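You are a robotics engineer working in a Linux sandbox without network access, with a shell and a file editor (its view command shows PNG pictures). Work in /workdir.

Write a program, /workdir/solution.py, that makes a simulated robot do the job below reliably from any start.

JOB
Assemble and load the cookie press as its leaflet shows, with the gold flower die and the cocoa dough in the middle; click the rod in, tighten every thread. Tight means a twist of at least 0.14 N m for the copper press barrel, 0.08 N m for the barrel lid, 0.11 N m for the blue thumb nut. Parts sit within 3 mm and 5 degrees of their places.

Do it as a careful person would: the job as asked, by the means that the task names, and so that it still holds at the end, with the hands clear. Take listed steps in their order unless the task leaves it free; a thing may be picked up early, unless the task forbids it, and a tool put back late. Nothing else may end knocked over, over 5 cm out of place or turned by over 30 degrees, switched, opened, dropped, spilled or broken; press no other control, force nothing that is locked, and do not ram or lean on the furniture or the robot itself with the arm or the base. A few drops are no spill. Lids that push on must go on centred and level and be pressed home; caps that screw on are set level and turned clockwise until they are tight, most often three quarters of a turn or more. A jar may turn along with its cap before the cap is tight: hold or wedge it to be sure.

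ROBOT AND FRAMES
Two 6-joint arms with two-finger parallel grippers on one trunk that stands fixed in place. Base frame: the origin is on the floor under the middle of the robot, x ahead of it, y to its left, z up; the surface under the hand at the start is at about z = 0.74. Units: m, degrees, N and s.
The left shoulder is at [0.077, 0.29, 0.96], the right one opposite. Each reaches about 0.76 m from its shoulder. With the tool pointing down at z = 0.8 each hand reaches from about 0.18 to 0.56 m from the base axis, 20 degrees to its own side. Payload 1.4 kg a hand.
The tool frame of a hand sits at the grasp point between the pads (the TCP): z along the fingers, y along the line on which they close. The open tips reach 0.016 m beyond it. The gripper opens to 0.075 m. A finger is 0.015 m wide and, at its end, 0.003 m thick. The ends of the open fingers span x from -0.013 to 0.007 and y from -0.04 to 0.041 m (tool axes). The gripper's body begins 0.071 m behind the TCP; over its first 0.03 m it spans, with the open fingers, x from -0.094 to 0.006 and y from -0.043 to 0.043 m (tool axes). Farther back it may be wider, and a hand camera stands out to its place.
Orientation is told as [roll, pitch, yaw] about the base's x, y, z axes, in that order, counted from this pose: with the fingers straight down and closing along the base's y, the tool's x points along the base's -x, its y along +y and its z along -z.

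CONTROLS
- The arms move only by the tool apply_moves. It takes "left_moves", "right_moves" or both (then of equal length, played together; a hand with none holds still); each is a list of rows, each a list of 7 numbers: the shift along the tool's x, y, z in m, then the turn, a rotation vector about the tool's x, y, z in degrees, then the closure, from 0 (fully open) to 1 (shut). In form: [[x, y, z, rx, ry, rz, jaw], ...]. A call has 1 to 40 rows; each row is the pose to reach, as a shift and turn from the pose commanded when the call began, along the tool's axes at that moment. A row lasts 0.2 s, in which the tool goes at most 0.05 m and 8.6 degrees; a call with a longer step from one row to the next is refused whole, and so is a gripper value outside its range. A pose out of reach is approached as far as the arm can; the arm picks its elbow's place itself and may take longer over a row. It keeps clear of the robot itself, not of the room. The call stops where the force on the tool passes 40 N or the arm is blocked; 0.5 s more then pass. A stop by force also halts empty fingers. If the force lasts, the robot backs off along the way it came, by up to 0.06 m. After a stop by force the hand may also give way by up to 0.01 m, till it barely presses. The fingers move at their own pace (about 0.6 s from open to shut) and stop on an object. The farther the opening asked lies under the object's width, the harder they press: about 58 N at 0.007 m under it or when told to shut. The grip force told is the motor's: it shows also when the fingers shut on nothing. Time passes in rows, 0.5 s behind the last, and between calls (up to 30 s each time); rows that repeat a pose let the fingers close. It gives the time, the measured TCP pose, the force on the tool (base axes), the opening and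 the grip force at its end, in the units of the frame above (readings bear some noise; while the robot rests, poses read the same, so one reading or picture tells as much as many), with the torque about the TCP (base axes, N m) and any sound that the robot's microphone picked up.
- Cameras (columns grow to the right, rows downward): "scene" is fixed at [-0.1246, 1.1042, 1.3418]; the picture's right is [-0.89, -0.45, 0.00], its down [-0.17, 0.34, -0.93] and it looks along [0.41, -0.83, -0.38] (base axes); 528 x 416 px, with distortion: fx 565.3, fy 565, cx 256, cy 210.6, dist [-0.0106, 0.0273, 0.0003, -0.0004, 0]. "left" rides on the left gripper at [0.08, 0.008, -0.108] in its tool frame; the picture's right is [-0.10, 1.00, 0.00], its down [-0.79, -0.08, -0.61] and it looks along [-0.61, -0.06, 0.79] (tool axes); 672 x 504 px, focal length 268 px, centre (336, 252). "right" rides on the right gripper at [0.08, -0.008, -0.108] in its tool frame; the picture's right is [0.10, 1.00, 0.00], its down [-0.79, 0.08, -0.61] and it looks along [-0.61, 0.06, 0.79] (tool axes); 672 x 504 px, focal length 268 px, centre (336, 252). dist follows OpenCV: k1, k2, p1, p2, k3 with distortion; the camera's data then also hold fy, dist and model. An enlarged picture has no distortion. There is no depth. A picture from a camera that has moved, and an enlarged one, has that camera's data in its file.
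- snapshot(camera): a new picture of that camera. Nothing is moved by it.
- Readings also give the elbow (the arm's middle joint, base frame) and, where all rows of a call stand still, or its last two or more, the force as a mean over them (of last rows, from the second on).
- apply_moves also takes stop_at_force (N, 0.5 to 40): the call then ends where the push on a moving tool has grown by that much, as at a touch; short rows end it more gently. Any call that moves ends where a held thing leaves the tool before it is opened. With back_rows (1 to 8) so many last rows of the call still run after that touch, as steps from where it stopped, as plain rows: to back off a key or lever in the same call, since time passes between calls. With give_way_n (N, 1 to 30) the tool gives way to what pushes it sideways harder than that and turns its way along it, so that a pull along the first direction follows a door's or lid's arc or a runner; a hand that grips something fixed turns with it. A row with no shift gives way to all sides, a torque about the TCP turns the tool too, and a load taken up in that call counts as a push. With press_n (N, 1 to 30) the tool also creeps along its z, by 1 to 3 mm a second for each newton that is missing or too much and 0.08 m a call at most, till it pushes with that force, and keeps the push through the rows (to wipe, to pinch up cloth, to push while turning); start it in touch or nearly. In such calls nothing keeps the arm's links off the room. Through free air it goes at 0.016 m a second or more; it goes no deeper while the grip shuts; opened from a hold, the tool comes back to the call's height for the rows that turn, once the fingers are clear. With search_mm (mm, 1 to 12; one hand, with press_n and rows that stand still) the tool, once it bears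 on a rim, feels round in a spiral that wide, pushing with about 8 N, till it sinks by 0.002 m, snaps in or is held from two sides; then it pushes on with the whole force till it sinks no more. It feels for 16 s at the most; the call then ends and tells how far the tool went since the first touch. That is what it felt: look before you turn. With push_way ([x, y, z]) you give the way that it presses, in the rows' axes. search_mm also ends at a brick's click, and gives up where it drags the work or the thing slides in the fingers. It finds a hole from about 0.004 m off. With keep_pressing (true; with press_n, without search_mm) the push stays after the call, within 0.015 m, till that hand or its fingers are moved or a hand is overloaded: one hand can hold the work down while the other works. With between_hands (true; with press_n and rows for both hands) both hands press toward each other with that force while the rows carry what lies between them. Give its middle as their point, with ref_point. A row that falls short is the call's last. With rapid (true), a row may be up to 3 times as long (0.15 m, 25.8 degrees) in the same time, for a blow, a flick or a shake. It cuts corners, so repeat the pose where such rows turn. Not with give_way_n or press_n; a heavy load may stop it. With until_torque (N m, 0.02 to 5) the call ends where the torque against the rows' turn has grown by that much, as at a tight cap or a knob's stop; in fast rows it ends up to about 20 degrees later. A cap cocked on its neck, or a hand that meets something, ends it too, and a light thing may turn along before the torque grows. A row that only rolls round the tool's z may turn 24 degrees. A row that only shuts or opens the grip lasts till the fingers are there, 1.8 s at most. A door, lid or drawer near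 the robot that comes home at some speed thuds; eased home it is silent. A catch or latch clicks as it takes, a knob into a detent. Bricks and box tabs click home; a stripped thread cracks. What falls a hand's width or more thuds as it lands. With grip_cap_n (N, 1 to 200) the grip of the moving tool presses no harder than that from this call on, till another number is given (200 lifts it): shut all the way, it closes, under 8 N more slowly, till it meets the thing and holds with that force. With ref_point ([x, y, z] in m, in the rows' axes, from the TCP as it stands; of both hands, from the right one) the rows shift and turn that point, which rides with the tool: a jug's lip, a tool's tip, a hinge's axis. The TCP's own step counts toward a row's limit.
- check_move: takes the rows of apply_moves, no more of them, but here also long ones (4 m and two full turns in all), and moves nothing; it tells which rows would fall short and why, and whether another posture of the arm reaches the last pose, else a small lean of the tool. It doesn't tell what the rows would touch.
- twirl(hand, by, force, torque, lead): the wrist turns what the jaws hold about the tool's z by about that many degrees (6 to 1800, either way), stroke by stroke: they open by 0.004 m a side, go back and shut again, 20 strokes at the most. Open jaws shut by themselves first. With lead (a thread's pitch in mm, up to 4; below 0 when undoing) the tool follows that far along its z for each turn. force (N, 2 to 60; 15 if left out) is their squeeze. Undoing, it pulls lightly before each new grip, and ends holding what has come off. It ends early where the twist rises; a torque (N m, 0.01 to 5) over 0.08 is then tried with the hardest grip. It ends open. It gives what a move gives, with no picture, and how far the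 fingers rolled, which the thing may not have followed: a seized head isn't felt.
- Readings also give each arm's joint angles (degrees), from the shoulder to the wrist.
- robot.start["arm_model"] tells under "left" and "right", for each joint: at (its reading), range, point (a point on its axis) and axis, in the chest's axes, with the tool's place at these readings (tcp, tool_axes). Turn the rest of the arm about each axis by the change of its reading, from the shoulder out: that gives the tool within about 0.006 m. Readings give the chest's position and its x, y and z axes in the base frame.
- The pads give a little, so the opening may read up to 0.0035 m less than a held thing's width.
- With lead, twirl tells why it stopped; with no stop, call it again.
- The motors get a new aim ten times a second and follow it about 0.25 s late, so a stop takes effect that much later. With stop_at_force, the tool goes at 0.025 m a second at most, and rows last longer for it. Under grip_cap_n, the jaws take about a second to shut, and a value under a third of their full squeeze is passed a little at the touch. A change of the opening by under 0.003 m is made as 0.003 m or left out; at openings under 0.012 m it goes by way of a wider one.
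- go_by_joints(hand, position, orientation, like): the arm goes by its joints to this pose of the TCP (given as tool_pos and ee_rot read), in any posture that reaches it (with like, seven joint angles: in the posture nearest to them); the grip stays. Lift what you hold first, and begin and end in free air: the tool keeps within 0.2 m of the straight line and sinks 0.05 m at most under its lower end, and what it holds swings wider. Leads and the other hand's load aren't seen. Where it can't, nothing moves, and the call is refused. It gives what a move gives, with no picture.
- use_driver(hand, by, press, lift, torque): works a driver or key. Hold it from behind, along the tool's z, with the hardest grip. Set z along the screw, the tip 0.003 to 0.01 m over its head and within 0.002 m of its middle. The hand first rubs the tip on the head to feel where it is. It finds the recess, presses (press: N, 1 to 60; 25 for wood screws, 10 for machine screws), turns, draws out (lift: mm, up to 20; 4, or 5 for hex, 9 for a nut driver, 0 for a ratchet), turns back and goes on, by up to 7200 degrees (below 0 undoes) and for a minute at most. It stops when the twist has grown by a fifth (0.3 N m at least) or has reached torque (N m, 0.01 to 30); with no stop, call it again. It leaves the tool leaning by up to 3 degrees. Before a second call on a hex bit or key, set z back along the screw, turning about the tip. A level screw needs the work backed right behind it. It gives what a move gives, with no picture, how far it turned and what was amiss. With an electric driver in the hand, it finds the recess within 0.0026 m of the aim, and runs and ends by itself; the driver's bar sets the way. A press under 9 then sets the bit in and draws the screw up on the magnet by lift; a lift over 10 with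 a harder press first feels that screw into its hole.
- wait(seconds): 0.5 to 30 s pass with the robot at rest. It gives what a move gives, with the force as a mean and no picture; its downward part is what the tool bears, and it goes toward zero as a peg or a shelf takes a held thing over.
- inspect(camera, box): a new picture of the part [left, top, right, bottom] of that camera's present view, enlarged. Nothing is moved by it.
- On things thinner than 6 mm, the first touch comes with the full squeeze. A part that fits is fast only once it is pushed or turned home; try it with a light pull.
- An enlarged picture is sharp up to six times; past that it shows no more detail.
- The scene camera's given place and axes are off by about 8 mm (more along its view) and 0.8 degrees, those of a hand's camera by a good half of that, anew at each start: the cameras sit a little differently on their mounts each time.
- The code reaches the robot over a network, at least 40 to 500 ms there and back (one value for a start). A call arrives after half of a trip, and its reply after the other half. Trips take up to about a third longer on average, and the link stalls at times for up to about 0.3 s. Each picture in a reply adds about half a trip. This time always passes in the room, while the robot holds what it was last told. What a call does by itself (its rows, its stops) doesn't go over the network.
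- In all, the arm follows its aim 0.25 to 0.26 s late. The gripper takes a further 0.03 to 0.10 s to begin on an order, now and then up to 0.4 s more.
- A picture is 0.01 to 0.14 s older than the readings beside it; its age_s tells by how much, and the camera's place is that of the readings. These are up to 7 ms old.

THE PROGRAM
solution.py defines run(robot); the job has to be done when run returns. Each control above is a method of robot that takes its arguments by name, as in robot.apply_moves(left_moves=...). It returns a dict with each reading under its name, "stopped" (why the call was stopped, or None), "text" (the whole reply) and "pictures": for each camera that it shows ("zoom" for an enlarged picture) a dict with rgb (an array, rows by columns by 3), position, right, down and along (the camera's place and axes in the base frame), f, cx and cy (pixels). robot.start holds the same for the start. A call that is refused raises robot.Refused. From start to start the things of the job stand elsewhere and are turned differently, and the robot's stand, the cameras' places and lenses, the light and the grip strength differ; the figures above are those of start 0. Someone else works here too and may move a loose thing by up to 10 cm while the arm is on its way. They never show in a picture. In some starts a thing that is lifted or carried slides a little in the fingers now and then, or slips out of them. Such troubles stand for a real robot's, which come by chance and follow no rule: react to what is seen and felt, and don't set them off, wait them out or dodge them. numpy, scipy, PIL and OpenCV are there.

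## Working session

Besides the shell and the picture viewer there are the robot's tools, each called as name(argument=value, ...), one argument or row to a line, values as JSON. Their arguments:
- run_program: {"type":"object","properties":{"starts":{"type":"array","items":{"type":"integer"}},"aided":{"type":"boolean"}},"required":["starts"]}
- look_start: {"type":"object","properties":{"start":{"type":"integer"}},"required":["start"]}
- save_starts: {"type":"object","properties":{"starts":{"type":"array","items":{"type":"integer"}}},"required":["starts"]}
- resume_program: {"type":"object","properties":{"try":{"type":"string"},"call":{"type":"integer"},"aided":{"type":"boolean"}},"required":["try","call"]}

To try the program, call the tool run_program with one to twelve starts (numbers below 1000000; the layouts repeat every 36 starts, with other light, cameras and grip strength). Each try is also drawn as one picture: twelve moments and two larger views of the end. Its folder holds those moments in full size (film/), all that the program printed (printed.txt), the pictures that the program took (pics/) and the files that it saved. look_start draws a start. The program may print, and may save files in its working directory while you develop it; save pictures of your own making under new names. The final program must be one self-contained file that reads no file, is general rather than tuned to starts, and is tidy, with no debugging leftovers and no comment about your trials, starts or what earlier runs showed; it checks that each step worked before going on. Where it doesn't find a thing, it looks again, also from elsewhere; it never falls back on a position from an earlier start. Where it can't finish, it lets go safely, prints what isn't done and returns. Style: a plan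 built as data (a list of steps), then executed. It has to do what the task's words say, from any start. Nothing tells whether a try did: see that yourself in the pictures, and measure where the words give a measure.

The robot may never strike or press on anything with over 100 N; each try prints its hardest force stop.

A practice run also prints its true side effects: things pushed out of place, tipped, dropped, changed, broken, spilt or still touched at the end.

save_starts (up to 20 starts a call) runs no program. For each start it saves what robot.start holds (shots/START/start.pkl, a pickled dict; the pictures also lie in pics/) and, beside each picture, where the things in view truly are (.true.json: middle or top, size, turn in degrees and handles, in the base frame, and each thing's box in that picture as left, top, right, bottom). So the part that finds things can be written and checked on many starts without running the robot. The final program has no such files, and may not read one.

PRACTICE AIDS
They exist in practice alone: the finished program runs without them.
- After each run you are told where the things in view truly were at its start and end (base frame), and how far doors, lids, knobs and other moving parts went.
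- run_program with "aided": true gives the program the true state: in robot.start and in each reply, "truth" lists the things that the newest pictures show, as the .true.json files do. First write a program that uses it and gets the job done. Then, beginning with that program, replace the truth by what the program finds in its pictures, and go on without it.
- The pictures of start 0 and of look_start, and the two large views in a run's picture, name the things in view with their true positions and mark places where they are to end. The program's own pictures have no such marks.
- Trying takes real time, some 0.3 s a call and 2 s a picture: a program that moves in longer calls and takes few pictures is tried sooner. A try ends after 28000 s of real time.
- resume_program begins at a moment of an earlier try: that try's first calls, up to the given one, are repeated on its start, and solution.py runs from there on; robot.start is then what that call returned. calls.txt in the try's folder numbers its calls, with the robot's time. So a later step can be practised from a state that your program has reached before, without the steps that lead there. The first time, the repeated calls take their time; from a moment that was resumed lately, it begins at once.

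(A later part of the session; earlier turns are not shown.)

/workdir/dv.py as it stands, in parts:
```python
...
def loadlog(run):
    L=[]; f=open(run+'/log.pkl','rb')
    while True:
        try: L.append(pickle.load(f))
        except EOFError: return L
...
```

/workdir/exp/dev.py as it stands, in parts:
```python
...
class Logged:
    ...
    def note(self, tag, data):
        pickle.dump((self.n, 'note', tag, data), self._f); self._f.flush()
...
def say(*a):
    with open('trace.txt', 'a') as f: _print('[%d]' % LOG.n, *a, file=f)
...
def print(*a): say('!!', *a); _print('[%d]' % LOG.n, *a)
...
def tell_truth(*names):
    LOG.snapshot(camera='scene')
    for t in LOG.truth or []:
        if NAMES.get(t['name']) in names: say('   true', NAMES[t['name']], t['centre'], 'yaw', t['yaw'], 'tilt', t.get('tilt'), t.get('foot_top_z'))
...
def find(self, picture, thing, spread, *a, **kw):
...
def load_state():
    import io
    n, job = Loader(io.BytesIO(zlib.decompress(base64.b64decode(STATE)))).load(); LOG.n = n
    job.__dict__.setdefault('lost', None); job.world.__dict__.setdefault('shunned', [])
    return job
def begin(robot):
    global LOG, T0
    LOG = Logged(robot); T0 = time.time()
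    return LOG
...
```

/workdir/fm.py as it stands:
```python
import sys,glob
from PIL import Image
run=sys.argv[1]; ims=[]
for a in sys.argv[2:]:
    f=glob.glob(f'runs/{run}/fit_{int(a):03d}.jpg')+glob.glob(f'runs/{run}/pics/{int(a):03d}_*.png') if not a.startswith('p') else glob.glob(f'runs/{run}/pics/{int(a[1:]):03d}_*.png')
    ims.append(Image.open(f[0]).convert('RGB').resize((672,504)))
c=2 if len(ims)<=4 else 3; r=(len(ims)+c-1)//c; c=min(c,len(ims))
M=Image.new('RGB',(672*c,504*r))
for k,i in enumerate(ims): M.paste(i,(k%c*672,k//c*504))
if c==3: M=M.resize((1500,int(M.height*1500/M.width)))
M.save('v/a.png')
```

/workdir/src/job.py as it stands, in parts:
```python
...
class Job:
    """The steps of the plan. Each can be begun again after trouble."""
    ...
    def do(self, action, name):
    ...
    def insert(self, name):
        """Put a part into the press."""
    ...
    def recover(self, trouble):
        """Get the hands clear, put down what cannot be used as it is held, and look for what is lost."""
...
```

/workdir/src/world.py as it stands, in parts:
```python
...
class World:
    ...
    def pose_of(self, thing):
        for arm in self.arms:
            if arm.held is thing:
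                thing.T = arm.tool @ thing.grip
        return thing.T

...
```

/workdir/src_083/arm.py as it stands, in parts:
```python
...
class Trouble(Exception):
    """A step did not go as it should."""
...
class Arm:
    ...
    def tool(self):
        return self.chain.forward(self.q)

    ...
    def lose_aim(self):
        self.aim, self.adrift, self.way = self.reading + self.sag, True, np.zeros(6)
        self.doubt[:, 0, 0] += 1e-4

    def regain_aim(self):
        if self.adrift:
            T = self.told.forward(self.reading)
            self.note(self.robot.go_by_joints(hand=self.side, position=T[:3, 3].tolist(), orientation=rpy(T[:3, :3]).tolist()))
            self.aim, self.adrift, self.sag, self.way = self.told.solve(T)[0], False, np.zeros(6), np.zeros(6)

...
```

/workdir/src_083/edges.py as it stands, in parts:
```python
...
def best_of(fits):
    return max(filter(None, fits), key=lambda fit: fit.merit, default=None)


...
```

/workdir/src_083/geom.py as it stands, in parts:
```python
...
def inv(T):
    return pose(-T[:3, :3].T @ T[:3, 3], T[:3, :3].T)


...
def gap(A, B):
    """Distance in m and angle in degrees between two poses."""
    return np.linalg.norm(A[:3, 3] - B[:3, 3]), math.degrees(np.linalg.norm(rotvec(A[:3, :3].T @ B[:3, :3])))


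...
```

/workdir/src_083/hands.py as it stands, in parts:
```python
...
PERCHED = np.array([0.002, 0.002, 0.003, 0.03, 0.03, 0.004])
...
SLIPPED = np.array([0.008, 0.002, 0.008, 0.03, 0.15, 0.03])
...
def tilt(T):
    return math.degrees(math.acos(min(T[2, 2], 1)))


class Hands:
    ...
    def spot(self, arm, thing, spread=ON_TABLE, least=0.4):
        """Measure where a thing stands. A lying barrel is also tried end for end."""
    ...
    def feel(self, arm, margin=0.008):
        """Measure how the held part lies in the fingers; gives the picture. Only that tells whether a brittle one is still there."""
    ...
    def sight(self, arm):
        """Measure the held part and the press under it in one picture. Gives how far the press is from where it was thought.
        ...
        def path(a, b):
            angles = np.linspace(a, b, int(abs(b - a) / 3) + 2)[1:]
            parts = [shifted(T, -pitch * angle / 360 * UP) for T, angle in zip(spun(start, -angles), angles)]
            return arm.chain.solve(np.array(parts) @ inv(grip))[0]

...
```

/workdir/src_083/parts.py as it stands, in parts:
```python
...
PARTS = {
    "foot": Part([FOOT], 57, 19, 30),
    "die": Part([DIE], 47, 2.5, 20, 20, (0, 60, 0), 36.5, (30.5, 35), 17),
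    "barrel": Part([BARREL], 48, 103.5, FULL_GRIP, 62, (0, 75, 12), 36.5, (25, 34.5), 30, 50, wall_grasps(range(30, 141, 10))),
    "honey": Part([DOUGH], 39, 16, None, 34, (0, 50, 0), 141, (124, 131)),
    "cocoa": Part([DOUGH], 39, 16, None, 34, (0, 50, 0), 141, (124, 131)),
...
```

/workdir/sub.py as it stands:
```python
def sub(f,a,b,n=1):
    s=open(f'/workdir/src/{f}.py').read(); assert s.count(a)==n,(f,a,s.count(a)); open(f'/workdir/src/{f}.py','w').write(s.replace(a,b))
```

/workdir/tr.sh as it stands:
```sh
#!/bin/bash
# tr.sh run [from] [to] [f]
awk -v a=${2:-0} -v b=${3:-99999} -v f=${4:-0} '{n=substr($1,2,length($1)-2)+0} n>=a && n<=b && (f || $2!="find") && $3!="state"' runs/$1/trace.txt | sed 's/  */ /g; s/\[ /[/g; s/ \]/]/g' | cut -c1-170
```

```bash
cd /workdir && cat src/arm.py; grep -n "^BARREL\|^DOUGH\|^PISTON" -A4 src/shapes.py
```

```text
TABLE = 0.74
FINGER = np.array([(6.5, 0, 15.7), (-4.6, 0, 15.8), (-16.9, 0, 2.2), (-34.6, 0, -24.9), (6.45, 2.5, 15.25), (7.6, 6.6, -13.2),
                   (9.3, 20, -49.7), (6.1, 1.7, 15.8), (7, 0, -50), (-50, 0, -50), (-4.6, 2.5, 15.3), (-45, 18, -50)])
PALM = Block([(x, y, z) for x in (-94, 9) for y in (-50, 50) for z in (-62, -125)])
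FINGER_BALLS = np.array([(5, 1.5, 14.5, 1.5), (-3, 1.5, 14.5, 1.5), (4.5, 2, 7, 2.5), (-9, 2, 7, 2), (4, 2.5, -2, 3),
                         (-17, 2, -2, 2.5), (4, 3.5, -15, 4), (-12, 3.5, -15, 4), (-27, 3, -15, 4), (1, 7, -32, 7),
                         (-22, 7, -32, 7), (-44, 5, -32, 6), (-3, 11, -52, 11), (-35, 11, -52, 11), (-62, 8, -48, 9),
                         (-92, 8, -58, 9)]) / 1000
HAND_BALLS = np.array([(x, y, -86, 15) for x in (-9, -44, -79) for y in (-28, 0, 28)]
                      + [(-44, 0, -122, 32), (-44, 0, -160, 34), (15, 0, -118, 14), (50, 0, -122, 14),
                         (88, 0, -121, 24)]) / 1000
FRICTION = np.radians([0.2, 0.8, 0.5, 0.2, 0.22, 0.22])
SCATTER = np.radians([0.06, 0.17, 0.3, 0.13, 0.05, 0.1])
SLACK = np.radians([0.12, 0, 0, 0, 0.2, 0.4])
STIFFNESS = np.array([80, 80, 80, 10, 10, 10])
FULL_GRIP = 200
ROW = 0.048, 8.4


class Trouble(Exception):
    """A step did not go as it should."""


class Lost(Trouble):
    """A thing is not where it should be."""

    def __init__(self, thing, where):
        super().__init__(f"the {thing.name} is not {where}")
        self.thing = thing


class Arm:
    """One arm with its camera. Joint angles q and poses are true ones: the readings plus the offsets found."""

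    def __init__(self, robot, side):
        start = robot.start
        self.robot, self.side = robot, side
        self.sign = 1 if side == "left" else -1
        self.chain = self.told = Chain(start["arm_model"][side], pose(start["chest position"], np.array(start["chest axes"]).T))
        self.base = self.chain.points[0] * [1, 1, 0]
        self.offsets, self.errors, self.heard = np.zeros(6), np.zeros(14), ""
        self.note(start)
        along, right = unit([-0.6095, -0.06 * self.sign, 0.7905]), unit([-0.098 * self.sign, 0.9952, 0])
        self.told_mount = camera_pose({"position": [0.0798, 0.008 * self.sign, -0.1077], "right": right,
                                       "down": np.cross(along, right), "along": along})
        self.mount = self.seen_mount = self.told_mount
        self.aim, self.adrift = self.reading, False
        self.friction, self.sag, self.way = FRICTION.copy(), np.zeros(6), np.zeros(6)
        self.doubt = np.array([np.diag([0.004, 0.25 * friction]) ** 2 for friction in FRICTION])
        self.jaw, self.held, self.strained, self.anchored = 0.0, None, False, False
        self.fingers = [Block(FINGER * [1, s, 1]) for s in (-1, 1)]

    def note(self, reply):
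        told = {key[len(self.side) + 1:]: value for key, value in reply.items() if key.startswith(self.side + "_")}
        self.reading = self.told.solve(pose(told["tool_pos"], hand_axes(*told["ee_rot"][::-1])))[0]
        self.width, self.squeeze = told["width"], told["grasp_force"]
        self.force, self.torque = np.array(told.get("mean force", told["ft_force"])), np.array(told["torque"])
        self.stopped = reply["stopped"] or ("out of reach" if self.side + " hand out of reach" in reply["text"] else None)
        self.heard += " ".join(line for line in reply["text"].splitlines() if "heard" in line)

    @property
    def q(self):
        return self.reading + self.offsets

    @property
    def tool(self):
        return self.chain.forward(self.q)

    def hand_solids(self):
        tool = self.tool
        return [(finger, tool @ pose([0, s * self.width / 2, 0])) for finger, s in zip(self.fingers, (-1, 1))] + [(PALM, tool)]

    def balls(self, q, width=None):
        """Centres [..., n, 3] and radii of balls that cover the hand, wrist and arm."""
        links = self.chain.links(q)
        tool = links[..., 5, :, :] @ self.chain.tool
        half = np.array([0, (max(self.width, 0.0751 * (1 - self.jaw)) if width is None else width) / 2, 0, 0])
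        hand = np.vstack([FINGER_BALLS + half, (FINGER_BALLS + half) * [1, -1, 1, 1], HAND_BALLS])
        centres = [np.einsum("...ij,nj->...ni", tool[..., :3, :3], hand[:, :3]) + tool[..., None, :3, 3]]
        p = self.chain.points
        on_links = [(1, p[1:2] + np.outer([0.5, 0.75, 1], p[2] - p[1])), (2, p[2:3] + np.outer([0.25, 0.5, 0.75, 1], p[3] - p[2])),
                    (3, np.array([p[4] + 0.02 * unit(p[4] - self.chain.wrist)]))]
        for link, points in on_links:
            T = links[..., link, :, :]
            centres.append(np.einsum("...ij,nj->...ni", T[..., :3, :3], points) + T[..., None, :3, 3])
        return np.concatenate(centres, -2), np.r_[hand[:, 3], np.full(8, 0.042)]

    def send(self, aims, **options):
        """Play commanded joint angles as rows."""
        aims = np.clip(aims, self.told.low, self.told.high)
        for _ in range(3):
            tools = self.chain.forward(np.vstack([self.aim, aims]))
            counts = [int(max(np.divide(gap(a, b), ROW)) / (3 if options.get("rapid") else 1)) + 1 for a, b in zip(tools, tools[1:])]
            aims = np.vstack([np.linspace(a, b, n + 1)[1:] for a, b, n in zip(np.vstack([self.aim, aims]), aims, counts)])
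        for part in np.split(aims, range(40, len(aims), 40)):
            steps = inv(self.chain.forward(self.aim)) @ self.chain.forward(part)
            rows = np.c_[steps[:, :3, 3], np.degrees(rotvec(steps[:, :3, :3])), np.full(len(part), self.jaw)]
            self.note(self.robot.apply_moves(**{self.side + "_moves": rows.tolist()}, **options))
            self.aim = part[-1]
            if self.stopped or "press_n" in options or "give_way_n" in options:
                self.lose_aim()
                break

    def lose_aim(self):
        self.aim, self.adrift, self.way = self.reading + self.sag, True, np.zeros(6)
        self.doubt[:, 0, 0] += 1e-4

    def regain_aim(self):
        if self.adrift:
            T = self.told.forward(self.reading)
            self.note(self.robot.go_by_joints(hand=self.side, position=T[:3, 3].tolist(), orientation=rpy(T[:3, :3]).tolist()))
            self.aim, self.adrift, self.sag, self.way = self.told.solve(T)[0], False, np.zeros(6), np.zeros(6)

    def follow(self, path, speed, steady=False, learn=True, push=0.0, **options):
        """Move along joint angles at a speed in m a row, leading each joint by its friction and by a downward push in N."""
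        path = np.vstack([self.q, path])
        tools = self.chain.forward(path)
        shift = np.linalg.norm(np.diff(tools[:, :3, 3], axis=0), axis=1)
        turn = np.linalg.norm(rotvec(np.swapaxes(tools[:-1, :3, :3], 1, 2) @ tools[1:, :3, :3]), axis=1)
        turn = np.maximum(turn, np.abs(np.diff(path, axis=0)).max(1))
        rows = np.r_[0, np.cumsum(np.maximum(shift / speed, turn / min(0.4 if options.get("rapid") else 0.14 if steady else 0.1, 5 * speed)) + 1e-9)]
        count = int(rows[-1] * (1 if steady else 1.5)) + (1 if steady else 2)
        share = np.arange(count + 1) / count
        share = share if steady else share ** 2 * (3 - 2 * share)
        goals = np.stack([np.interp(share * rows[-1], rows, joint) for joint in path.T], 1)
        aims, mark, way = [], goals[0], np.zeros(6)
        for goal in goals[1:]:
            moves = np.abs(goal - mark) > 5e-4
            way, mark = np.where(moves, np.sign(goal - mark), way), np.where(moves, goal, mark)
            aims.append(goal - self.offsets + self.sag + self.friction * way + (self.bearing(goal, (0, 0, 0), push) if push else 0))
        before, self.way, self.strained = self.reading, way, True
        self.send(np.array(aims), **options)
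        self.doubt[:, 0, 0] += 1e-4 * shift.sum() + 1e-7
        if learn and not (self.stopped or options or push):
            surprise = np.clip(self.aim - self.reading - self.sag - self.friction * way, -0.02, 0.02)
            stuck = np.abs(self.reading - before) < 5e-4
            surprise = np.where(stuck, np.abs(goals[-1] - goals[0]).clip(0, 0.003) * way, surprise)
            self.learn(surprise, np.abs(mark - goals[0]) > 5e-4, 0.002 + 0.06 * speed)

    def learn(self, surprise, moved, noise):
        """A Kalman step for each joint's sag and friction, from how far it ended off its expected place."""
        effect = np.stack([moved, self.way * moved], 1)
        spread = np.einsum("jab,jb->ja", self.doubt, effect)
        gain = spread / (np.sum(spread * effect, 1) + noise ** 2)[:, None]
        self.doubt -= gain[:, :, None] * spread[:, None]
        self.sag = np.clip(self.sag + gain[:, 0] * surprise, -0.04, 0.04)
        self.friction = np.clip(self.friction + gain[:, 1] * surprise, 0.3 * FRICTION, 2.5 * FRICTION)

    def line(self, goal, start=None):
        """Joint angles along the straight way to a pose."""
        start = self.tool if start is None else start
        shift, turn = gap(start, goal)
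        count = int(max(shift / 0.004, turn / 2)) + 1
        path, room = self.chain.solve(np.array([between(start, goal, (k + 1) / count) for k in range(count)]))
        if room[-1] < -0.02:
            raise Trouble(f"the {self.side} arm cannot reach there")
        return path

    def slide(self, goal, within=None, point=(0, 0, 0), speed=0.008, rise=0.45):
        """Go straight to a pose; with within, correct until a point of the tool is that near, its height counting by rise."""

        def miss(q):
            tool = self.chain.forward(q)
            return np.r_[(apply(goal, point) - apply(tool, point)) * [1, 1, rise], 0.04 * rotvec(goal[:3, :3] @ tool[:3, :3].T)]

        if gap(self.tool, goal)[0] > 0.004 or gap(self.tool, goal)[1] > 1.5:
            self.follow(self.line(goal), speed)
            self.expect_free()
        for attempt in range(8 if within else 0):
            if np.linalg.norm(miss(self.q)) < within * (1 + attempt / 6):
                break
            if attempt > 1 and np.linalg.norm(miss(self.q)) > 0.012:
                raise Trouble(f"the {self.side} hand does not get to its place")
            self.nudge(miss)

    def nudge(self, miss):
        """Correct a small miss, a function of the joint angles, with the joints that do it with the least scatter."""
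        now = miss(self.q)
        J = np.array([(now - miss(self.q + 1e-4 * joint)) / 1e-4 for joint in np.eye(6)]).T
        choices = []
        for used in np.array(list(np.ndindex((2,) * 6))[1:]):
            step = np.linalg.lstsq(J * used, now, rcond=1e-6)[0] * used
            choices.append((np.sum((J @ step - now) ** 2) + np.sum((J * SCATTER * used) ** 2), step))
        self.follow([self.q + min(choices, key=lambda choice: choice[0])[1]], 0.01, steady=True)
        self.expect_free()

    def bearing(self, q, point, force):
        """How far each joint has to be aimed beyond its place for a point of the tool to push down with a force."""
        heights = apply(np.eye(4), [apply(T, point) for T in self.chain.forward(np.vstack([q, q + 1e-4 * np.eye(6)]))])[:, 2]
        return -force * (heights[1:] - heights[0]) / 1e-4 / STIFFNESS

    def flick(self, depth, lower):
        """Aim that far down and at once back, to a little lower than before; the hand follows a little over half of the way."""
        top = self.chain.forward(self.aim)
        self.send(self.chain.solve(np.array([shifted(top, -depth * UP), shifted(top, -lower * UP)]))[0], rapid=True)

    def expect_free(self):
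        if self.stopped:
            raise Trouble(f"the {self.side} arm was stopped: {self.stopped}")

    def rest(self):
        """Take a fresh reading."""
        self.note(self.robot.wait(seconds=0.5))
        return self

    def relax(self):
        """Aim each joint at where it is, so that it rests in the middle of its friction."""
        if self.strained:
            self.way, self.strained = np.zeros(6), False
            self.send(np.array([self.reading + self.sag]))

    def spans(self, width, within):
        """Whether the opening is that of fingers whose pads press on something so wide."""
        return abs(self.width + 0.0015 - width) < within

    def open_on_the_way(self, opening):
        self.jaw = float(np.clip(1 - opening / 0.0751, 0, 1))

    def set_jaw(self, opening, force=None):
        """Open to a width, or shut (opening 0) with a force."""
        self.relax()
        self.jaw = float(np.clip(1 - opening / 0.0751, 0, 1))
        self.doubt[:, 0, 0] += 1e-5
        self.send(np.array([self.aim] * 2), **({} if force is None else {"grip_cap_n": force}))

    def step_jaw(self, opening):
        self.jaw = 1 - opening / 0.0751
        self.send(np.array([self.aim]))

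    def gauge(self, opening):
        """Go to about that opening and tell it more finely than it reads.

        The jaws move by whole millimetres, so the way in which they round a half shows on which side of the reading they are."""
        self.set_jaw(opening + 0.0045, FULL_GRIP)
        asked = self.width - 0.0045
        self.step_jaw(asked)
        return asked + math.copysign(0.00039, self.width - asked)

    def pinch(self, width):
        """Hold something brittle with a few newtons: close to its width, and a millimetre farther if that is hardly felt.

        The jaws squeeze hard if their step ends short of what was asked, so a little less than the step is asked."""
        aim = width + 0.0001
        for _ in range(2):
            opening = self.gauge(width + 0.005)
            aim = opening - math.floor((opening - aim + 0.001) * 1000) / 1000
            self.step_jaw(aim + 0.00027)
            if self.squeeze + self.rest().squeeze > 1.8:
                return
            aim -= 0.0005

    def picture(self, points=None):
        """A new picture, enlarged round the points if any are given; T is the camera's pose."""
        box = None
        if points is not None:
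            seen = apply(inv(self.tool @ self.mount), points)
            pixels = 267.6 * seen[:, :2] / np.maximum(seen[:, 2:], 0.02) + [336, 252]
            low, high = np.clip(pixels.min(0), 0, [672, 504]), np.clip(pixels.max(0), 0, [672, 504])
            size = np.array([4, 3]) * int(np.clip(np.max((high - low) / [4, 3]) + 1, 28, 168))
            corner = np.clip((low + high - size) / 2, 0, [672, 504] - size).astype(int)
            box = [*corner.tolist(), *(corner + size).tolist()] if size[0] < 600 else None
        if box:
            data = self.robot.inspect(camera=self.side, box=box)["pictures"]["zoom"]
        else:
            data = self.robot.snapshot(camera=self.side)["pictures"][self.side]
        return self.adopt(data)

    def adopt(self, data):
        self.reading = self.told.solve(camera_pose(data) @ inv(self.told_mount))[0]
        picture = Picture(data)
        picture.arm, picture.reading = self, self.reading
        self.place(picture)
        picture.hand = [(shape, inv(picture.T) @ T) for shape, T in self.hand_solids()]
        return picture

    def place(self, picture):
        picture.T, picture.maps = self.chain.forward(picture.reading + self.offsets) @ self.mount, {}

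    def corrected(self, errors):
        """Joint offsets, kinematics and camera mount for errors of the joints (6), the stand (5) and the camera's aim (3)."""
        foot = pose(self.told.points[0])
        stand = foot @ pose(errors[6:9], rot([*errors[9:11], 0])) @ inv(foot)
        chain = self.told.moved(stand)
        chain.low, chain.high = chain.low + errors[:6], chain.high + errors[:6]
        return errors[:6], chain, pose(axes=rot(errors[11:])) @ self.seen_mount

    def find_mount(self, picture):
        """Place the camera on the hand by the edges of the open fingers."""
        body = []
        for s in (-1, 1):
            v = FINGER * [1, s, 1] + [0, s * self.width * 500, 0]
            lines = [(0.9 * v[a] + 0.1 * v[b], 0.1 * v[a] + 0.9 * v[b]) for a, b in ((0, 1), (1, 2), (2, 3), (4, 5), (5, 6))]
            body.append((Lines(v, lines + [(v[7] - [0, 0.4, 0], v[7] + [0, 0.4, 0])]), np.eye(4)))
        guess = inv(self.told_mount)
        fit = locate(picture, body, guess, pose(axes=guess[:3, :3]), [0.005] * 3 + [0.008] * 3)
        if fit is None or fit.support < 0.5:
            return False
        self.mount = self.seen_mount = inv(fit.T)
        return True


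def camera_pose(data):
    u, _, v = np.linalg.svd(np.array([data["right"], data["down"], data["along"]]).T)
    return pose(data["position"], u @ v)
23:BARREL = Turned([(22, 0), (23.2, 0), (23.7, 0.9), (23.7, 9), (24, 9.2), (24, 97.5), (26.5, 100), (24, 101), (24, 111.3),
24-                 (23.3, 112), (22, 112)], [0, 2, 6, 7, 9, 10], [4, 7])
25:DOUGH = Turned([(0, 0), (18, 0), (19.5, 1.6), (19.5, 25.2), (18.3, 28.6), (10, 29.7), (0, 30)], [], [2], soft=[1, 2, 3, 4])
26:PISTON = Turned([(0, 0), (19.5, 0), (20.5, 1.4), (20.5, 10), (19.5, 11), (9, 11), (9, 26), (6.35, 26), (5.3, 25), (5.3, 11),
27-                 (0, 11)], [2, 3, 4, 6, 7, 8], [2, 5])
28-SHAFT = Turned([(0, 0), (5, 0), (5, 71.9), (0, 71.9)], [1, 2], [1])
29-SQUARE = prism(rectangle(7.07, 7.07), 72, 82, uprights=True, floor=False)
30-STUD = Turned([(0, 82.1), (2.85, 82.1), (2.85, 84.5), (2.85, 92.5), (2, 94), (0, 94)], [4], [2, 3])
```

```bash
cd /workdir && cat exp/dev.py | head -150; cat exp/r9.py; cat mk.py; cat src/world.py | sed -n '/def find/,$p'
```

```text
import pickle, time, base64, zlib, os
np.set_printoptions(precision=2, suppress=True, linewidth=200)
class Logged:
    def __init__(self, robot):
        self._r = robot; self.Refused = robot.Refused; self.start = robot.start
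        self._f = open('log.pkl', 'wb'); self.n = 0; self.t = 0; self.truth = robot.start.get('truth')
        self._put('start', {}, robot.start)
    def _put(self, name, kw, r):
        r = dict(r); r['pictures'] = {k: {a: b for a, b in v.items() if a != 'rgb'} for k, v in (r.get('pictures') or {}).items()}
        pickle.dump((self.n, name, kw, r), self._f); self._f.flush()
    def note(self, tag, data):
        pickle.dump((self.n, 'note', tag, data), self._f); self._f.flush()
    def __getattr__(self, name):
        f = getattr(self._r, name)
        def call(**kw):
            t0 = time.time(); r = f(**kw); r['real'] = time.time() - t0; self.n += 1; self.t = r.get('t', self.t); self._put(name, kw, r); [say('  HEARD', l) for l in r['text'].splitlines() if 'heard' in l]; r['stopped'] and say('  STOPPED', r['stopped']); self.truth = r.get('truth', self.truth); return r
        return call
def say(*a):
    with open('trace.txt', 'a') as f: _print('[%d]' % LOG.n, *a, file=f)
_print = print
def print(*a): say('!!', *a); _print('[%d]' % LOG.n, *a)
NAMES = {'cookie press foot': 'foot', 'flower die': 'die', 'star die': 'other die', 'ribbon die': 'other die', 'honey dough round': 'honey',
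         'cocoa dough round': 'cocoa', 'press piston': 'piston', 'press handle': 'handle', 'copper press barrel': 'barrel', 'piston rod': 'rod',
         'barrel lid': 'lid', 'blue thumb nut': 'nut', 'dough plate': 'plate', 'rod holder': 'rod holder', 'die holder': 'die holder'}
def true_things(truth):
    out = []; had = set()
    for t in truth:
        n = NAMES.get(t['name']); key = (t['name'], tuple(t['centre']))
        if not n or key in had: continue
        had.add(key)
        th = Thing(n); c = np.array(t['centre']); R = rot(UP * math.radians(t['yaw']))
        if n == 'barrel':
            R = R @ rot(UP * math.pi) @ rot([0, math.radians(88.5), 0]); th.T = pose([c[0], c[1], 0.7652] - 0.056 * R[:, 2], R)
        else:
            z = {'die': .76, 'other die': .76, 'honey': .7437, 'cocoa': .7437, 'rod': .748}.get(n, .74)
            th.T = pose([c[0], c[1], z], R @ rot(UP * math.pi / 2) if n == 'die holder' else R)
        out.append(th)
    return out
def tell_truth(*names):
    LOG.snapshot(camera='scene')
    for t in LOG.truth or []:
        if NAMES.get(t['name']) in names: say('   true', NAMES[t['name']], t['centre'], 'yaw', t['yaw'], 'tilt', t.get('tilt'), t.get('foot_top_z'))
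def draw(pic, solids, covers=(), img=None, col=(255, 0, 255)):
    img = pic.rgb.copy() if img is None else img
    o, P, t, g = visible_edges(pic, solids, covers, spacing=6)
    if len(o):
        for x, y in edge_pixels(pic, [T for _, T in solids], o, P, t)[0]: cv2.circle(img, (int(x * 16), int(y * 16)), 14, col, -1, cv2.LINE_AA, 4)
    return img
_find = World.find
def find(self, picture, thing, spread, *a, **kw):
    guess = kw.get('guess'); guess = self.pose_of(thing) if guess is None else guess
    fit = _find(self, picture, thing, spread, *a, **kw)
    if not hasattr(picture, 'n'): picture.n = LOG.n
    LOG.note('find', dict(n=picture.n, name=thing.name, C=picture.T, guess=guess, T=fit and fit.T, support=fit and fit.support, tool=picture.arm.tool, side=picture.arm.side, width=picture.arm.width, spread=spread))
    if fit and picture.zoom > 1.05 and not (kw.get('only') or len(a) > 3):
        picture.drawn = draw(picture, thing.solids(inv(picture.T) @ fit.T), self.covers(picture, thing), getattr(picture, 'drawn', None), (0, 255, 0) if thing.grip is not None else (255, 0, 255))
        cv2.imwrite('fit_%03d.jpg' % picture.n, picture.drawn[..., ::-1])
        if VERBOSE: say('  find', thing.name, 'sup %.2f seen %.0f' % (fit.support, fit.seen * 1000), 'shift', (thing.middle(fit.T) - thing.middle(guess)) * 1000, 'turn', np.degrees(rotvec(fit.T[:3, :3] @ guess[:3, :3].T)))
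    return fit
World.find = find
VERBOSE = True
class Saver(pickle.Pickler):
    def persistent_id(self, o):
        if isinstance(o, Logged): return ('robot',)
        if isinstance(o, (Turned, Block, Part)) :
            for k, v in globals().items():
                if v is o: return ('global', k)
            for k, v in PARTS.items():
                if v is o: return ('part', k)
        if isinstance(o, Picture): return ('none',)
        if isinstance(o, type) and globals().get(o.__name__) is o and o.__module__ == World.__module__: return ('global', o.__name__)
class Loader(pickle.Unpickler):
    def persistent_load(self, p):
        return LOG if p[0] == 'robot' else None if p[0] == 'none' else PARTS[p[1]] if p[0] == 'part' else globals()[p[1]]
def save_state(job, tag):
    with open('state_%s.pkl' % tag, 'wb') as f: Saver(f, 2).dump((LOG.n, job))
    say('== state', tag, 't %.0f real %.0f s' % (LOG.t, time.time() - T0))
def load_state():
    import io
    n, job = Loader(io.BytesIO(zlib.decompress(base64.b64decode(STATE)))).load(); LOG.n = n
    job.__dict__.setdefault('lost', None); job.world.__dict__.setdefault('shunned', [])
    return job
def begin(robot):
    global LOG, T0
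    LOG = Logged(robot); T0 = time.time()
    return LOG
_send = Arm.send
def send(self, aims, **options):
    before = self.reading, self.aim, self.adrift
    _send(self, aims, **options)
    LOG.note('send', dict(side=self.side, q0=before[0], aim0=before[1], adrift=before[2], aims=aims, q1=self.reading, options=options, force=self.force, torque=self.torque, held=self.held and self.held.name))
Arm.send = send

def traced(cls, name, show):
    f = getattr(cls, name)
    def g(self, *a, **kw):
        r = f(self, *a, **kw)
        say(' ', name, *show(self, r, *a, **kw)); return r
    setattr(cls, name, g)
traced(Hands, 'take', lambda s, r, thing, move: (thing.name, move.arm.side, 'cost %.1f lean %.0f' % (move.cost, tilt(move.start @ move.grasp @ pose(axes=FINGERS_DOWN))), 'w %.1f f %.1f' % (move.arm.width * 1000, move.arm.squeeze),
       'grip err', (inv(thing.grip) @ inv(move.grasp))[:3, 3] * 1000, np.degrees(rotvec((inv(thing.grip) @ inv(move.grasp))[:3, :3]))))
traced(Hands, 'lower', lambda s, r, arm, start, end, step: ('from %.1f to %.1f reached %.1f' % tuple((z - TABLE) * 1000 for z in (start[2, 3], end[2, 3], s.world.pose_of(arm.held)[2, 3])), 'off', (arm.held.T - end)[:2, 3] * 1000, 'tilt %.1f' % tilt(arm.held.T), 'F', arm.force))
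traced(Hands, 'twist', lambda s, r, arm, thing, grip, angles, push, limit: (thing.name, 'asked %.0f screwed %.0f' % (angles[-1], thing.screwed), 'result', r, 'tq', arm.torque, 'F', arm.force, 'w %.1f' % (arm.width * 1000)))
traced(Hands, 'sight', lambda s, r, arm: (arm.held.name, 'shift', r * 1000, 'at', (s.world.pose_of(arm.held) - s.world.pressed[0].T)[:3, 3] * 1000))
traced(Hands, 'feel_rod', lambda s, r, arm, picture: ('pad at %.1f' % (apply(inv(arm.held.grip), PAD)[2] * 1000),))
traced(Job, 'prod', lambda s, r, die: (r,))
traced(Job, 'caught', lambda s, r, arm: (r,))
traced(Job, 'in_place', lambda s, r, thing, arm=None: (thing.name, r, (inv(s.foot.T) @ thing.T)[:3, 3] * 1000, 'tilt %.1f' % tilt(inv(s.foot.T) @ thing.T)))
traced(Planner, 'choose_site', lambda s, r: (r[0].side, s.site, [t.name for t in r[1]]))
traced(Job, 'read_square', lambda s, r, arm, rod: ('yaw %.1f' % (azimuth(rod.T[:3, 0]) % 90),))
traced(Job, 'level', lambda s, r, arm, thing: (thing.name, '%.1f' % (r * 1000), 'tilt %.1f' % tilt(thing.T)))
traced(Arm, 'flick', lambda s, r, depth, lower: ('aim z %.1f' % ((apply(s.chain.forward(s.aim + s.offsets), PALM_POINT)[2] - TABLE - 0.215) * 1000),))
def dev_run(robot, first=0, last=len(PLAN)):
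    import traceback
    robot = begin(robot)
    job = load_state() if STATE else Job(robot)
    for count, (action, name) in list(enumerate(PLAN))[first:last]:
        try:
            say('== step', count, action, name)
            job.do(action, name)
            save_state(job, '%02d' % (count + 1))
        except (Trouble, robot.Refused):
            say(traceback.format_exc())
            job.give_up()
            print('Not done from', action, name)
            return job
        except Exception:
            print(traceback.format_exc()[-900:])
            return job
    print('done t %.0f real %.0f' % (LOG.t, time.time() - T0))
    return job
def run(robot):
    dev_run(robot, first=9, last=11)
import sys,base64,zlib
# mk.py exp/file.py [state.pkl]
src=''.join(open(f'/workdir/src/{m}.py').read() for m in open('/workdir/src/ORDER').read().split())
if len(sys.argv)>1:
    src+=open('/workdir/exp/dev.py').read()
    src+='STATE = %r\n'%(base64.b64encode(zlib.compress(open(sys.argv[2],'rb').read())) if len(sys.argv)>2 else None)
    src+=open(sys.argv[1]).read()
compile(src,'solution.py','exec')
open('/workdir/solution.py','w').write(src)
    def find(self, picture, thing, spread, axes=np.eye(3), guess=None, count=3, only=()):
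        """Fit a thing, or only some of its shapes, near where it should be. The fit's T is in the base frame.

        spread tells how far it may be off along and about the axes."""
        guess = self.pose_of(thing) if guess is None else guess
        back = inv(picture.T)
        body = [solid for solid in thing.body if not only or solid[0] in only]
        covers = self.covers(picture, thing) + [solid for solid in thing.solids(back @ guess) if only and solid[0] not in only]
        fit = locate(picture, body, back @ guess, back @ pose(thing.middle(guess), axes), spread, covers, count)
        if fit:
            fit.T = picture.T @ fit.T
        return fit

    def calibrate(self, sightings, pictures):
        """Joint offsets, the arms' stands and the things' places from sightings: (picture, thing, its middle in the camera's frame)."""
        things = list({id(thing): thing for _, thing, _ in sightings}.values())
        which = np.array([things.index(thing) for _, thing, _ in sightings])
        side = np.array([self.arms.index(picture.arm) for picture, _, _ in sightings])
        readings = np.array([picture.reading for picture, _, _ in sightings])
        seen = np.array([point for _, _, point in sightings])
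        middles = np.array([thing.middle() for thing in things])
        sizes = np.array([np.ptp(thing.corners(), axis=0).max() for thing in things])[which]
        far = np.linalg.norm(seen, axis=1)
        doubt = np.tile([0.035] * 6 + [0.003] * 3 + [0.006] * 2 + [0.004] * 3, 2)

        def errors(x):
            places = middles + np.c_[x[28:].reshape(-1, 2), np.zeros(len(things))]
            miss = np.zeros(seen.shape)
            for k, arm in enumerate(self.arms):
                offsets, chain, mount = arm.corrected(x[14 * k:14 * k + 14])
                T = chain.forward(readings[side == k] + offsets) @ mount
                miss[side == k] = np.einsum("nji,nj->ni", T[:, :3, :3], places[which[side == k]] - T[:, :3, 3]) - seen[side == k]
            deep = np.sum(miss * seen, 1) / far
            across = (miss - deep[:, None] * seen / far[:, None]) / (0.0005 + 0.002 * far[:, None])
            return np.r_[across.ravel(), deep / (0.001 + 0.0015 * far ** 2 / sizes)], x[:28] / doubt

        x = np.r_[self.left.errors, self.right.errors, np.zeros(2 * len(things))]
        for scale in (20, 5, 2, 1.5):
            weights = 1 / np.sqrt(1 + (errors(x)[0] / scale) ** 2)
            x = optimize.least_squares(lambda x: np.concatenate([e * w for e, w in zip(errors(x), (weights, 1))]), x,
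                                       x_scale=0.01, max_nfev=8).x
        for arm, found in zip(self.arms, x[:28].reshape(2, 14)):
            arm.errors = found
            arm.offsets, arm.chain, arm.mount = arm.corrected(found)
        for thing, shift in zip(things, x[28:].reshape(-1, 2)):
            thing.T = shifted(thing.T, [*shift, 0])
        for picture in pictures:
            picture.arm.place(picture)
```

```bash
cd /workdir && cat > exp/e90.py <<'EOF'
def run(robot):
    robot = begin(robot)
    job = load_state()
    _entered = Job.entered
    def entered(self, arm):
        before = arm.held.grip
        tell_truth('honey', 'barrel')
        try:
            self.hands.feel(arm)
        except Lost as e:
            say('LOST', e)
        say('grip change', gap(before, arm.held.grip), 'tilt', tilt(self.world.pose_of(arm.held)), (arm.held.T - self.foot.T)[:3, 3] * 1000)
        return _entered(self, arm)
    Job.entered = entered
    job.do('insert', 'honey')
    tell_truth('honey', 'barrel')
EOF
python3 mk.py exp/e90.py runs/089_start75/state_07.pkl; ls runs/089_start75/calls.txt; sed -n '273,275p' runs/089_start75/calls.txt | cut -c1-200
```

```text
runs/089_start75/calls.txt
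273 409.4 s inspect
274 413.3 s apply_moves
275 418.1 s apply_moves
```

resume_program(
  try="089_start75",
  call=273,
  aided=true,
)

```text
start 75: the program ran to its end; ended at 471 s after 53 calls; force stops 0; side effects: none; picture: runs/090_start75/film.png
truly, at the start (base frame, m): cookie press foot middle [0.469, 0.137, 0.756], turned 152.0 degrees; flower die middle [0.485, 0.322, 0.763], turned -90.0 degrees; honey dough round middle [0.497, -0.088, 0.759], turned -91.0 degrees; cocoa dough round middle [0.436, -0.051, 0.759], turned -91.0 degrees; honey dough round middle [0.435, -0.122, 0.759], turned -91.0 degrees; press piston middle [0.423, 0.422, 0.753], turned -57.0 degrees; press handle middle [0.675, 0.021, 0.746], turned 65.0 degrees; copper press barrel middle [0.598, 0.19, 0.765], turned -47.0 degrees; piston rod middle [0.588, -0.041, 0.795], turned -88.0 degrees; barrel lid middle [0.37, 0.24, 0.751], turned 87.0 degrees; blue thumb nut middle [0.482, 0.036, 0.748], turned 32.0 degrees; star die middle [0.405, 0.322, 0.763], turned -90.0 degrees; die holder middle [0.485, 0.322, 0.75], turned -90.0 degrees; dough plate middle [0.456, -0.087, 0.746], turned -91.0 degrees; sugar bee middle [0.595, 0.51, 0.764], turned 0.0 degrees; ribbon die middle [0.565, 0.322, 0.763], turned -90.0 degrees
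truly, at the end (base frame, m): cookie press foot middle [0.363, 0.143, 0.756], turned 138.0 degrees; flower die middle [0.363, 0.144, 0.76], turned -125.0 degrees; honey dough round middle [0.361, 0.142, 0.834], turned -77.0 degrees; cocoa dough round middle [0.364, 0.143, 0.804], turned -77.0 degrees; honey dough round middle [0.364, 0.143, 0.775], turned -82.0 degrees; press piston middle [0.423, 0.422, 0.753], turned -57.0 degrees; press handle middle [0.675, 0.021, 0.746], turned 65.0 degrees; copper press barrel middle [0.363, 0.143, 0.82], turned 66.0 degrees; piston rod middle [0.588, -0.041, 0.795], turned -88.0 degrees; barrel lid middle [0.37, 0.24, 0.751], turned 87.0 degrees; blue thumb nut middle [0.482, 0.036, 0.748], turned 32.0 degrees; star die middle [0.405, 0.322, 0.763], turned -90.0 degrees; die holder middle [0.485, 0.322, 0.75], turned -90.0 degrees; ribbon die middle [0.565, 0.322, 0.763], turned -90.0 degrees; dough plate middle [0.456, -0.087, 0.746], turned -91.0 degrees; rod holder middle [0.588, -0.041, 0.756], turned -88.0 degrees
```

```bash
cd /workdir && ./tr.sh 090_start75 273 400 1 | cut -c1-200 | tail -22; cat > exp/e91.py <<'EOF'
def run(robot):
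    robot = begin(robot)
    job = load_state(); LOG.n = 330
    w = job.world; arm = w.right
    thing = w.pressed.pop()
    for a in w.arms: a.note(robot.start)
    arm.jaw = 1 - 0.03838 / 0.0751
    arm.held = thing
    thing.grip = np.array(GRIP)
    before = thing.grip
    tell_truth('honey', 'barrel')
    try:
        job.hands.feel(arm)
    except Lost as e:
        say('LOST', e)
    say('grip change', gap(before, arm.held.grip), 'tilt', tilt(w.pose_of(arm.held)), (arm.held.T - job.foot.T)[:3, 3] * 1000)
EOF
python3 - <<'EOF'
import sys; sys.path.insert(0,'/workdir')
from dv import *
import numpy as np
L=loadlog('runs/089_start75') if True else None
for n,name,tag,d in L:
    if name=='note' and tag=='find' and d['n']==315 and d['name']=='honey':
        G=np.linalg.inv(d['tool'])@d['T']
open('/workdir/exp/e91.py','a').write('GRIP=%r\n'%G.tolist())
EOF
python3 mk.py exp/e91.py runs/089_start75/state_08.pkl
```

```text
[295] find foot sup 0.87 seen 894 shift [1.56 -0.44 1.81] turn [0.17 -0.38 -0.]
[298] find honey sup 0.91 seen 142 shift [-0.06 -0.09 0.06] turn [0.05 -0.01 0.03]
[298] find press sup 0.86 seen 255 shift [0.89 -1.58 1.19] turn [0.02 0.03 0.]
[298] sight honey shift [0.96 -1.64 1.19] at [-1.26 0.69 144.94]
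[303] find honey sup 0.90 seen 142 shift [0.01 0.01 -0.01] turn [0. -0.06 0.01]
[303] find press sup 0.89 seen 278 shift [-0.24 0.49 0.8] turn [0.01 0. 0.]
[303] sight honey shift [-0.23 0.46 0.8] at [-0.73 -0.01 140.87]
[308] find honey sup 0.90 seen 143 shift [-0.02 -0.02 0.03] turn [-0.06 0.05 -0.]
[308] find press sup 0.88 seen 277 shift [-0.44 0.3 0.01] turn [0.03 0.03 0.]
[308] sight honey shift [-0.37 0.22 0.01] at [-0.82 -0.45 140.8]
[318] lower from 144.6 to 127.6 reached 125.5 off [-0.49 -1.49] tilt 0.6 F [2.9 3.7 1.1]
[319] true honey [0.361, 0.142, 0.877] yaw -77.0 tilt 1 [0.862, 0.892]
[319] true honey [0.364, 0.143, 0.775] yaw -82.0 tilt 0 [0.76, 0.789]
[319] true barrel [0.363, 0.143, 0.82] yaw 66.0 tilt 0 [0.764, 0.876]
[320] find honey sup 0.92 seen 81 shift [0.18 0.04 -0.26] turn [2.32 -2.01 0.05]
[320] grip change (np.float64(0.0008780918280892296), 3.0659654357351713) tilt 2.634861490388017 [-0.4 -1.03 121.69]
[324] find foot sup 0.95 seen 319 shift [-2.42 -1.09 -2.02] turn [-0.24 0.31 0.]
[325] find honey sup 0.92 seen 108 shift [-1.38 -0.95 1.4] turn [0.44 0.16 -0.]
[325] in_place honey True [-0.8 -1.45 80.2] tilt 0.4
[326] true honey [0.361, 0.142, 0.834] yaw -77.0 tilt 0 [0.819, 0.848]
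[326] true honey [0.364, 0.143, 0.775] yaw -82.0 tilt 0 [0.76, 0.789]
[326] true barrel [0.363, 0.143, 0.82] yaw 66.0 tilt 0 [0.764, 0.876]
```

resume_program(
  try="089_start75",
  call=330,
  aided=true,
)

```text
start 75: the program ran to its end; ended at 468 s after 2 calls; force stops 0; side effects: cp dough1 is still touched; picture: runs/091_start75/film.png
truly, at the start (base frame, m): cookie press foot middle [0.469, 0.137, 0.756], turned 152.0 degrees; flower die middle [0.485, 0.322, 0.763], turned -90.0 degrees; honey dough round middle [0.497, -0.088, 0.759], turned -91.0 degrees; cocoa dough round middle [0.436, -0.051, 0.759], turned -91.0 degrees; honey dough round middle [0.435, -0.122, 0.759], turned -91.0 degrees; press piston middle [0.423, 0.422, 0.753], turned -57.0 degrees; press handle middle [0.675, 0.021, 0.746], turned 65.0 degrees; copper press barrel middle [0.598, 0.19, 0.765], turned -47.0 degrees; piston rod middle [0.588, -0.041, 0.795], turned -88.0 degrees; barrel lid middle [0.37, 0.24, 0.751], turned 87.0 degrees; blue thumb nut middle [0.482, 0.036, 0.748], turned 32.0 degrees; star die middle [0.405, 0.322, 0.763], turned -90.0 degrees; die holder middle [0.485, 0.322, 0.75], turned -90.0 degrees; dough plate middle [0.456, -0.087, 0.746], turned -91.0 degrees; sugar bee middle [0.595, 0.51, 0.764], turned 0.0 degrees; ribbon die middle [0.565, 0.322, 0.763], turned -90.0 degrees
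truly, at the end (base frame, m): cookie press foot middle [0.363, 0.143, 0.756], turned 138.0 degrees; flower die middle [0.363, 0.144, 0.76], turned -125.0 degrees; honey dough round middle [0.364, 0.144, 0.88], turned -75.0 degrees; cocoa dough round middle [0.364, 0.143, 0.804], turned -77.0 degrees; honey dough round middle [0.364, 0.143, 0.775], turned -82.0 degrees; press piston middle [0.423, 0.422, 0.753], turned -57.0 degrees; press handle middle [0.675, 0.021, 0.746], turned 65.0 degrees; copper press barrel middle [0.363, 0.143, 0.82], turned 66.0 degrees; piston rod middle [0.588, -0.041, 0.795], turned -88.0 degrees; barrel lid middle [0.37, 0.24, 0.751], turned 87.0 degrees; blue thumb nut middle [0.482, 0.036, 0.748], turned 32.0 degrees; star die middle [0.405, 0.322, 0.763], turned -90.0 degrees; die holder middle [0.485, 0.322, 0.75], turned -90.0 degrees; dough plate middle [0.456, -0.087, 0.746], turned -91.0 degrees; ribbon die middle [0.565, 0.322, 0.763], turned -90.0 degrees; rod holder middle [0.588, -0.041, 0.756], turned -88.0 degrees
```

```bash
cd /workdir && cat runs/091_start75/trace.txt | cut -c1-200; python3 fm.py 091_start75 332
```

```text
[331]    true honey [0.364, 0.144, 0.88] yaw -75.0 tilt 32 [0.853, 0.907]
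[331]    true honey [0.364, 0.143, 0.775] yaw -82.0 tilt 0 [0.76, 0.789]
[331]    true barrel [0.363, 0.143, 0.82] yaw 66.0 tilt 0 [0.764, 0.876]
[332]   find honey sup 0.49 seen 86 shift [0.94 0.52 1.68] turn [-0.8   0.5  -0.03]
[332]   find honey sup 0.72 seen 92 shift [ 0.32 -0.07  4.44] turn [-8.03 10.   -0.28]
[332] grip change (np.float64(0.0057770178909474145), 12.828945677845196) tilt 10.746083321446196 [ -2.43  -3.17 128.48]
```

View /workdir/v/a.png

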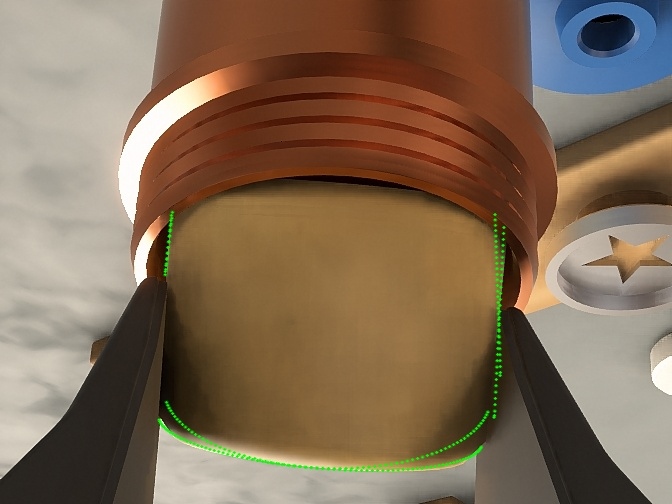

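```bash
cd /workdir && cat > t91.py <<'EOF'
import glob,re,sys
import numpy as np
from dv import *
rows=[]
for f in sorted(glob.glob('runs/0[78]*_start*/trace.txt')):
    run=f.rsplit('/',1)[0]
    T=open(f).read()
    ev=[(int(m[1]),m[2]) for m in re.finditer(r'\[(\d+)\]\s+in_place (honey|cocoa) True',T)]
    if not ev: continue
    F=[d for n,name,tag,d in loadlog(run) if name=='note' and tag=='find' and d['T'] is not None]
    for k,(n,name) in enumerate(ev):
        d=[x for x in F if x['name']==name and x['n']<=n and x['n']>=n-1]
        fo=[x for x in F if x['name']=='foot' and x['n']<=n]
        pr=[x for x in F if x['name']=='press' and x['n']<=n]
        if not d or not pr or n-pr[-1]['n']>40: continue
        d=max(d,key=lambda x:x['support']);fo=fo[-1];tool=pr[-1]['tool']
        top=(d['T']@[0,0,0.028,1])[:3]
        loc=np.linalg.inv(fo['T'])@np.r_[top,1]
        off=fo['T'][:3,:3]@[loc[0],loc[1],0]
        fw=np.cross(tool[:3,1],[0,0,1]);fw/=np.linalg.norm(fw)
        if fw@tool[:3,0]<0: fw=-fw   # toward the camera's side
        lean=np.degrees(np.arcsin(-tool[:3,2]@fw))
        rows.append((round((loc[2]-0.05)/0.0294),lean,off@fw*1000,off@tool[:3,1]*1000,name=='cocoa',pr[-1]['side']=='left'))
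R=np.array(rows);np.save('t91.npy',R)
for lev in (0,1,2):
  for lo,hi in ((-20,5),(5,22),(22,50)):
    s=R[(R[:,0]==lev)&(R[:,1]>lo)&(R[:,1]<=hi)]
    if len(s): print(lev,lo,hi,len(s),'toward camera %.2f +- %.2f'%(s[:,2].mean(),s[:,2].std()),'side %.2f +- %.2f'%(s[:,3].mean(),s[:,3].std()))
print(R[:,1].min(),R[:,1].max())
EOF
python3 t91.py
```

```text
0 -20 5 15 toward camera 0.05 +- 0.90 side -0.16 +- 0.92
0 5 22 31 toward camera -0.01 +- 0.88 side 0.12 +- 0.80
0 22 50 8 toward camera 0.24 +- 1.13 side -0.14 +- 0.53
1 -20 5 30 toward camera 0.72 +- 1.14 side 0.14 +- 0.68
1 5 22 23 toward camera -0.56 +- 1.04 side -0.14 +- 1.03
2 -20 5 17 toward camera 0.41 +- 1.03 side -0.28 +- 0.80
2 5 22 25 toward camera -0.00 +- 1.04 side -0.22 +- 0.73
2 22 50 10 toward camera 1.00 +- 1.07 side 0.26 +- 0.63
-3.803863403522086 26.594105115865617
```

```bash
cd /workdir && cp -r src src_089 && python3 - <<'EOF'
from sub import sub
sub('job','''        """Whether the held part is far enough in to be let go. The foot's mouth is shallow, so there it has to look centred too."""
        name, shallow = arm.held.name, arm.held.name in ("die", "barrel")
        if shallow:
            self.hands.sight(arm)
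''','''        """Whether the held part is far enough in to be let go.

        The foot's mouth is shallow, so there it has to look centred too. Dough that meets the rim swings round unfelt."""
        name, shallow = arm.held.name, arm.held.name in ("die", "barrel")
        if shallow:
            self.hands.sight(arm)
        elif PARTS[name].force is None:
            self.hands.feel(arm)
            if tilt(self.world.pose_of(arm.held)) > 8:
                raise Trouble("the dough has caught on the barrel's rim")
''')
sub('hands','''        if fit is None or fit.support < 0.5:
            fit = best_of([fit, self.world.find(picture, thing, SLIPPED''','''        if fit is None or fit.support < (0.65 if brittle else 0.5):
            fit = best_of([fit, self.world.find(picture, thing, SLIPPED''')
sub('job','''                self.hands.spot(eye, thing, PERCHED, 0.35)''','''                self.hands.spot(eye, thing, PERCHED, 0.5 if brittle else 0.35)''')
EOF
python3 - <<'EOF'
s=open('/workdir/exp/e91.py').read()
G=s[s.index('GRIP='):]
open('/workdir/exp/e92.py','w').write('''def run(robot):
    robot = begin(robot)
    job = load_state(); LOG.n = 330
    w = job.world; arm = w.right
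    thing = w.pressed.pop()
    w.left.note(robot.start); arm.note(robot.start)
    for a in w.arms: a.lose_aim(); a.regain_aim() if a is w.left else None
    arm.aim = np.array(AIM); arm.adrift = False
    arm.jaw = 1 - 0.03838 / 0.0751
    arm.held = thing
    thing.grip = np.array(GRIP)
    job.part = thing
    try:
        say(job.entered(arm))
    except Trouble as e:
        say(e)
        job.recover(e)
    tell_truth('honey', 'barrel')
    job.do('insert', 'honey')
    job.do('insert', 'piston')
'''+G)
import sys; sys.path.insert(0,'/workdir')
from dv import *
for n,name,tag,d in loadlog('runs/089_start75'):
    if name=='note' and tag=='send' and n==330: A=d['aims'][-1]
open('/workdir/exp/e92.py','a').write('AIM=%r\n'%A.tolist())
EOF
python3 mk.py exp/e92.py runs/089_start75/state_08.pkl; grep -n "def best_of" -A8 src/*.py; grep -n "merit" src/edges.py
```

```text
src/edges.py:212:def best_of(fits):
src/edges.py-213-    return max(filter(None, fits), key=lambda fit: fit.merit, default=None)
src/edges.py-214-
src/edges.py-215-
src/edges.py-216-def likely_shifts(picture, solids, covers, frame, spread, count):
src/edges.py-217-    """Shifts (in the frame's axes) at which the outline of the solids matches the picture best."""
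src/edges.py-218-    poses = [T for _, T in solids]
src/edges.py-219-    owner, points, tangents, _ = visible_edges(picture, solids, covers, 3.0)
src/edges.py-220-    if len(owner) < 12:
194:    merit = np.where(peak, middle / (middle + 12) * np.exp(-0.5 * (steps[1:-1] / (0.7 * reach)) ** 2), 0)
195:    best = merit.argmax(1)
199:    sure = np.clip((m - 1.6 * picture.grain) / (2 * picture.grain + 3), 0, 1) * (merit[rows, best] > 0)
209:        self.merit = support - 0.006 * doubt
213:    return max(filter(None, fits), key=lambda fit: fit.merit, default=None)
```

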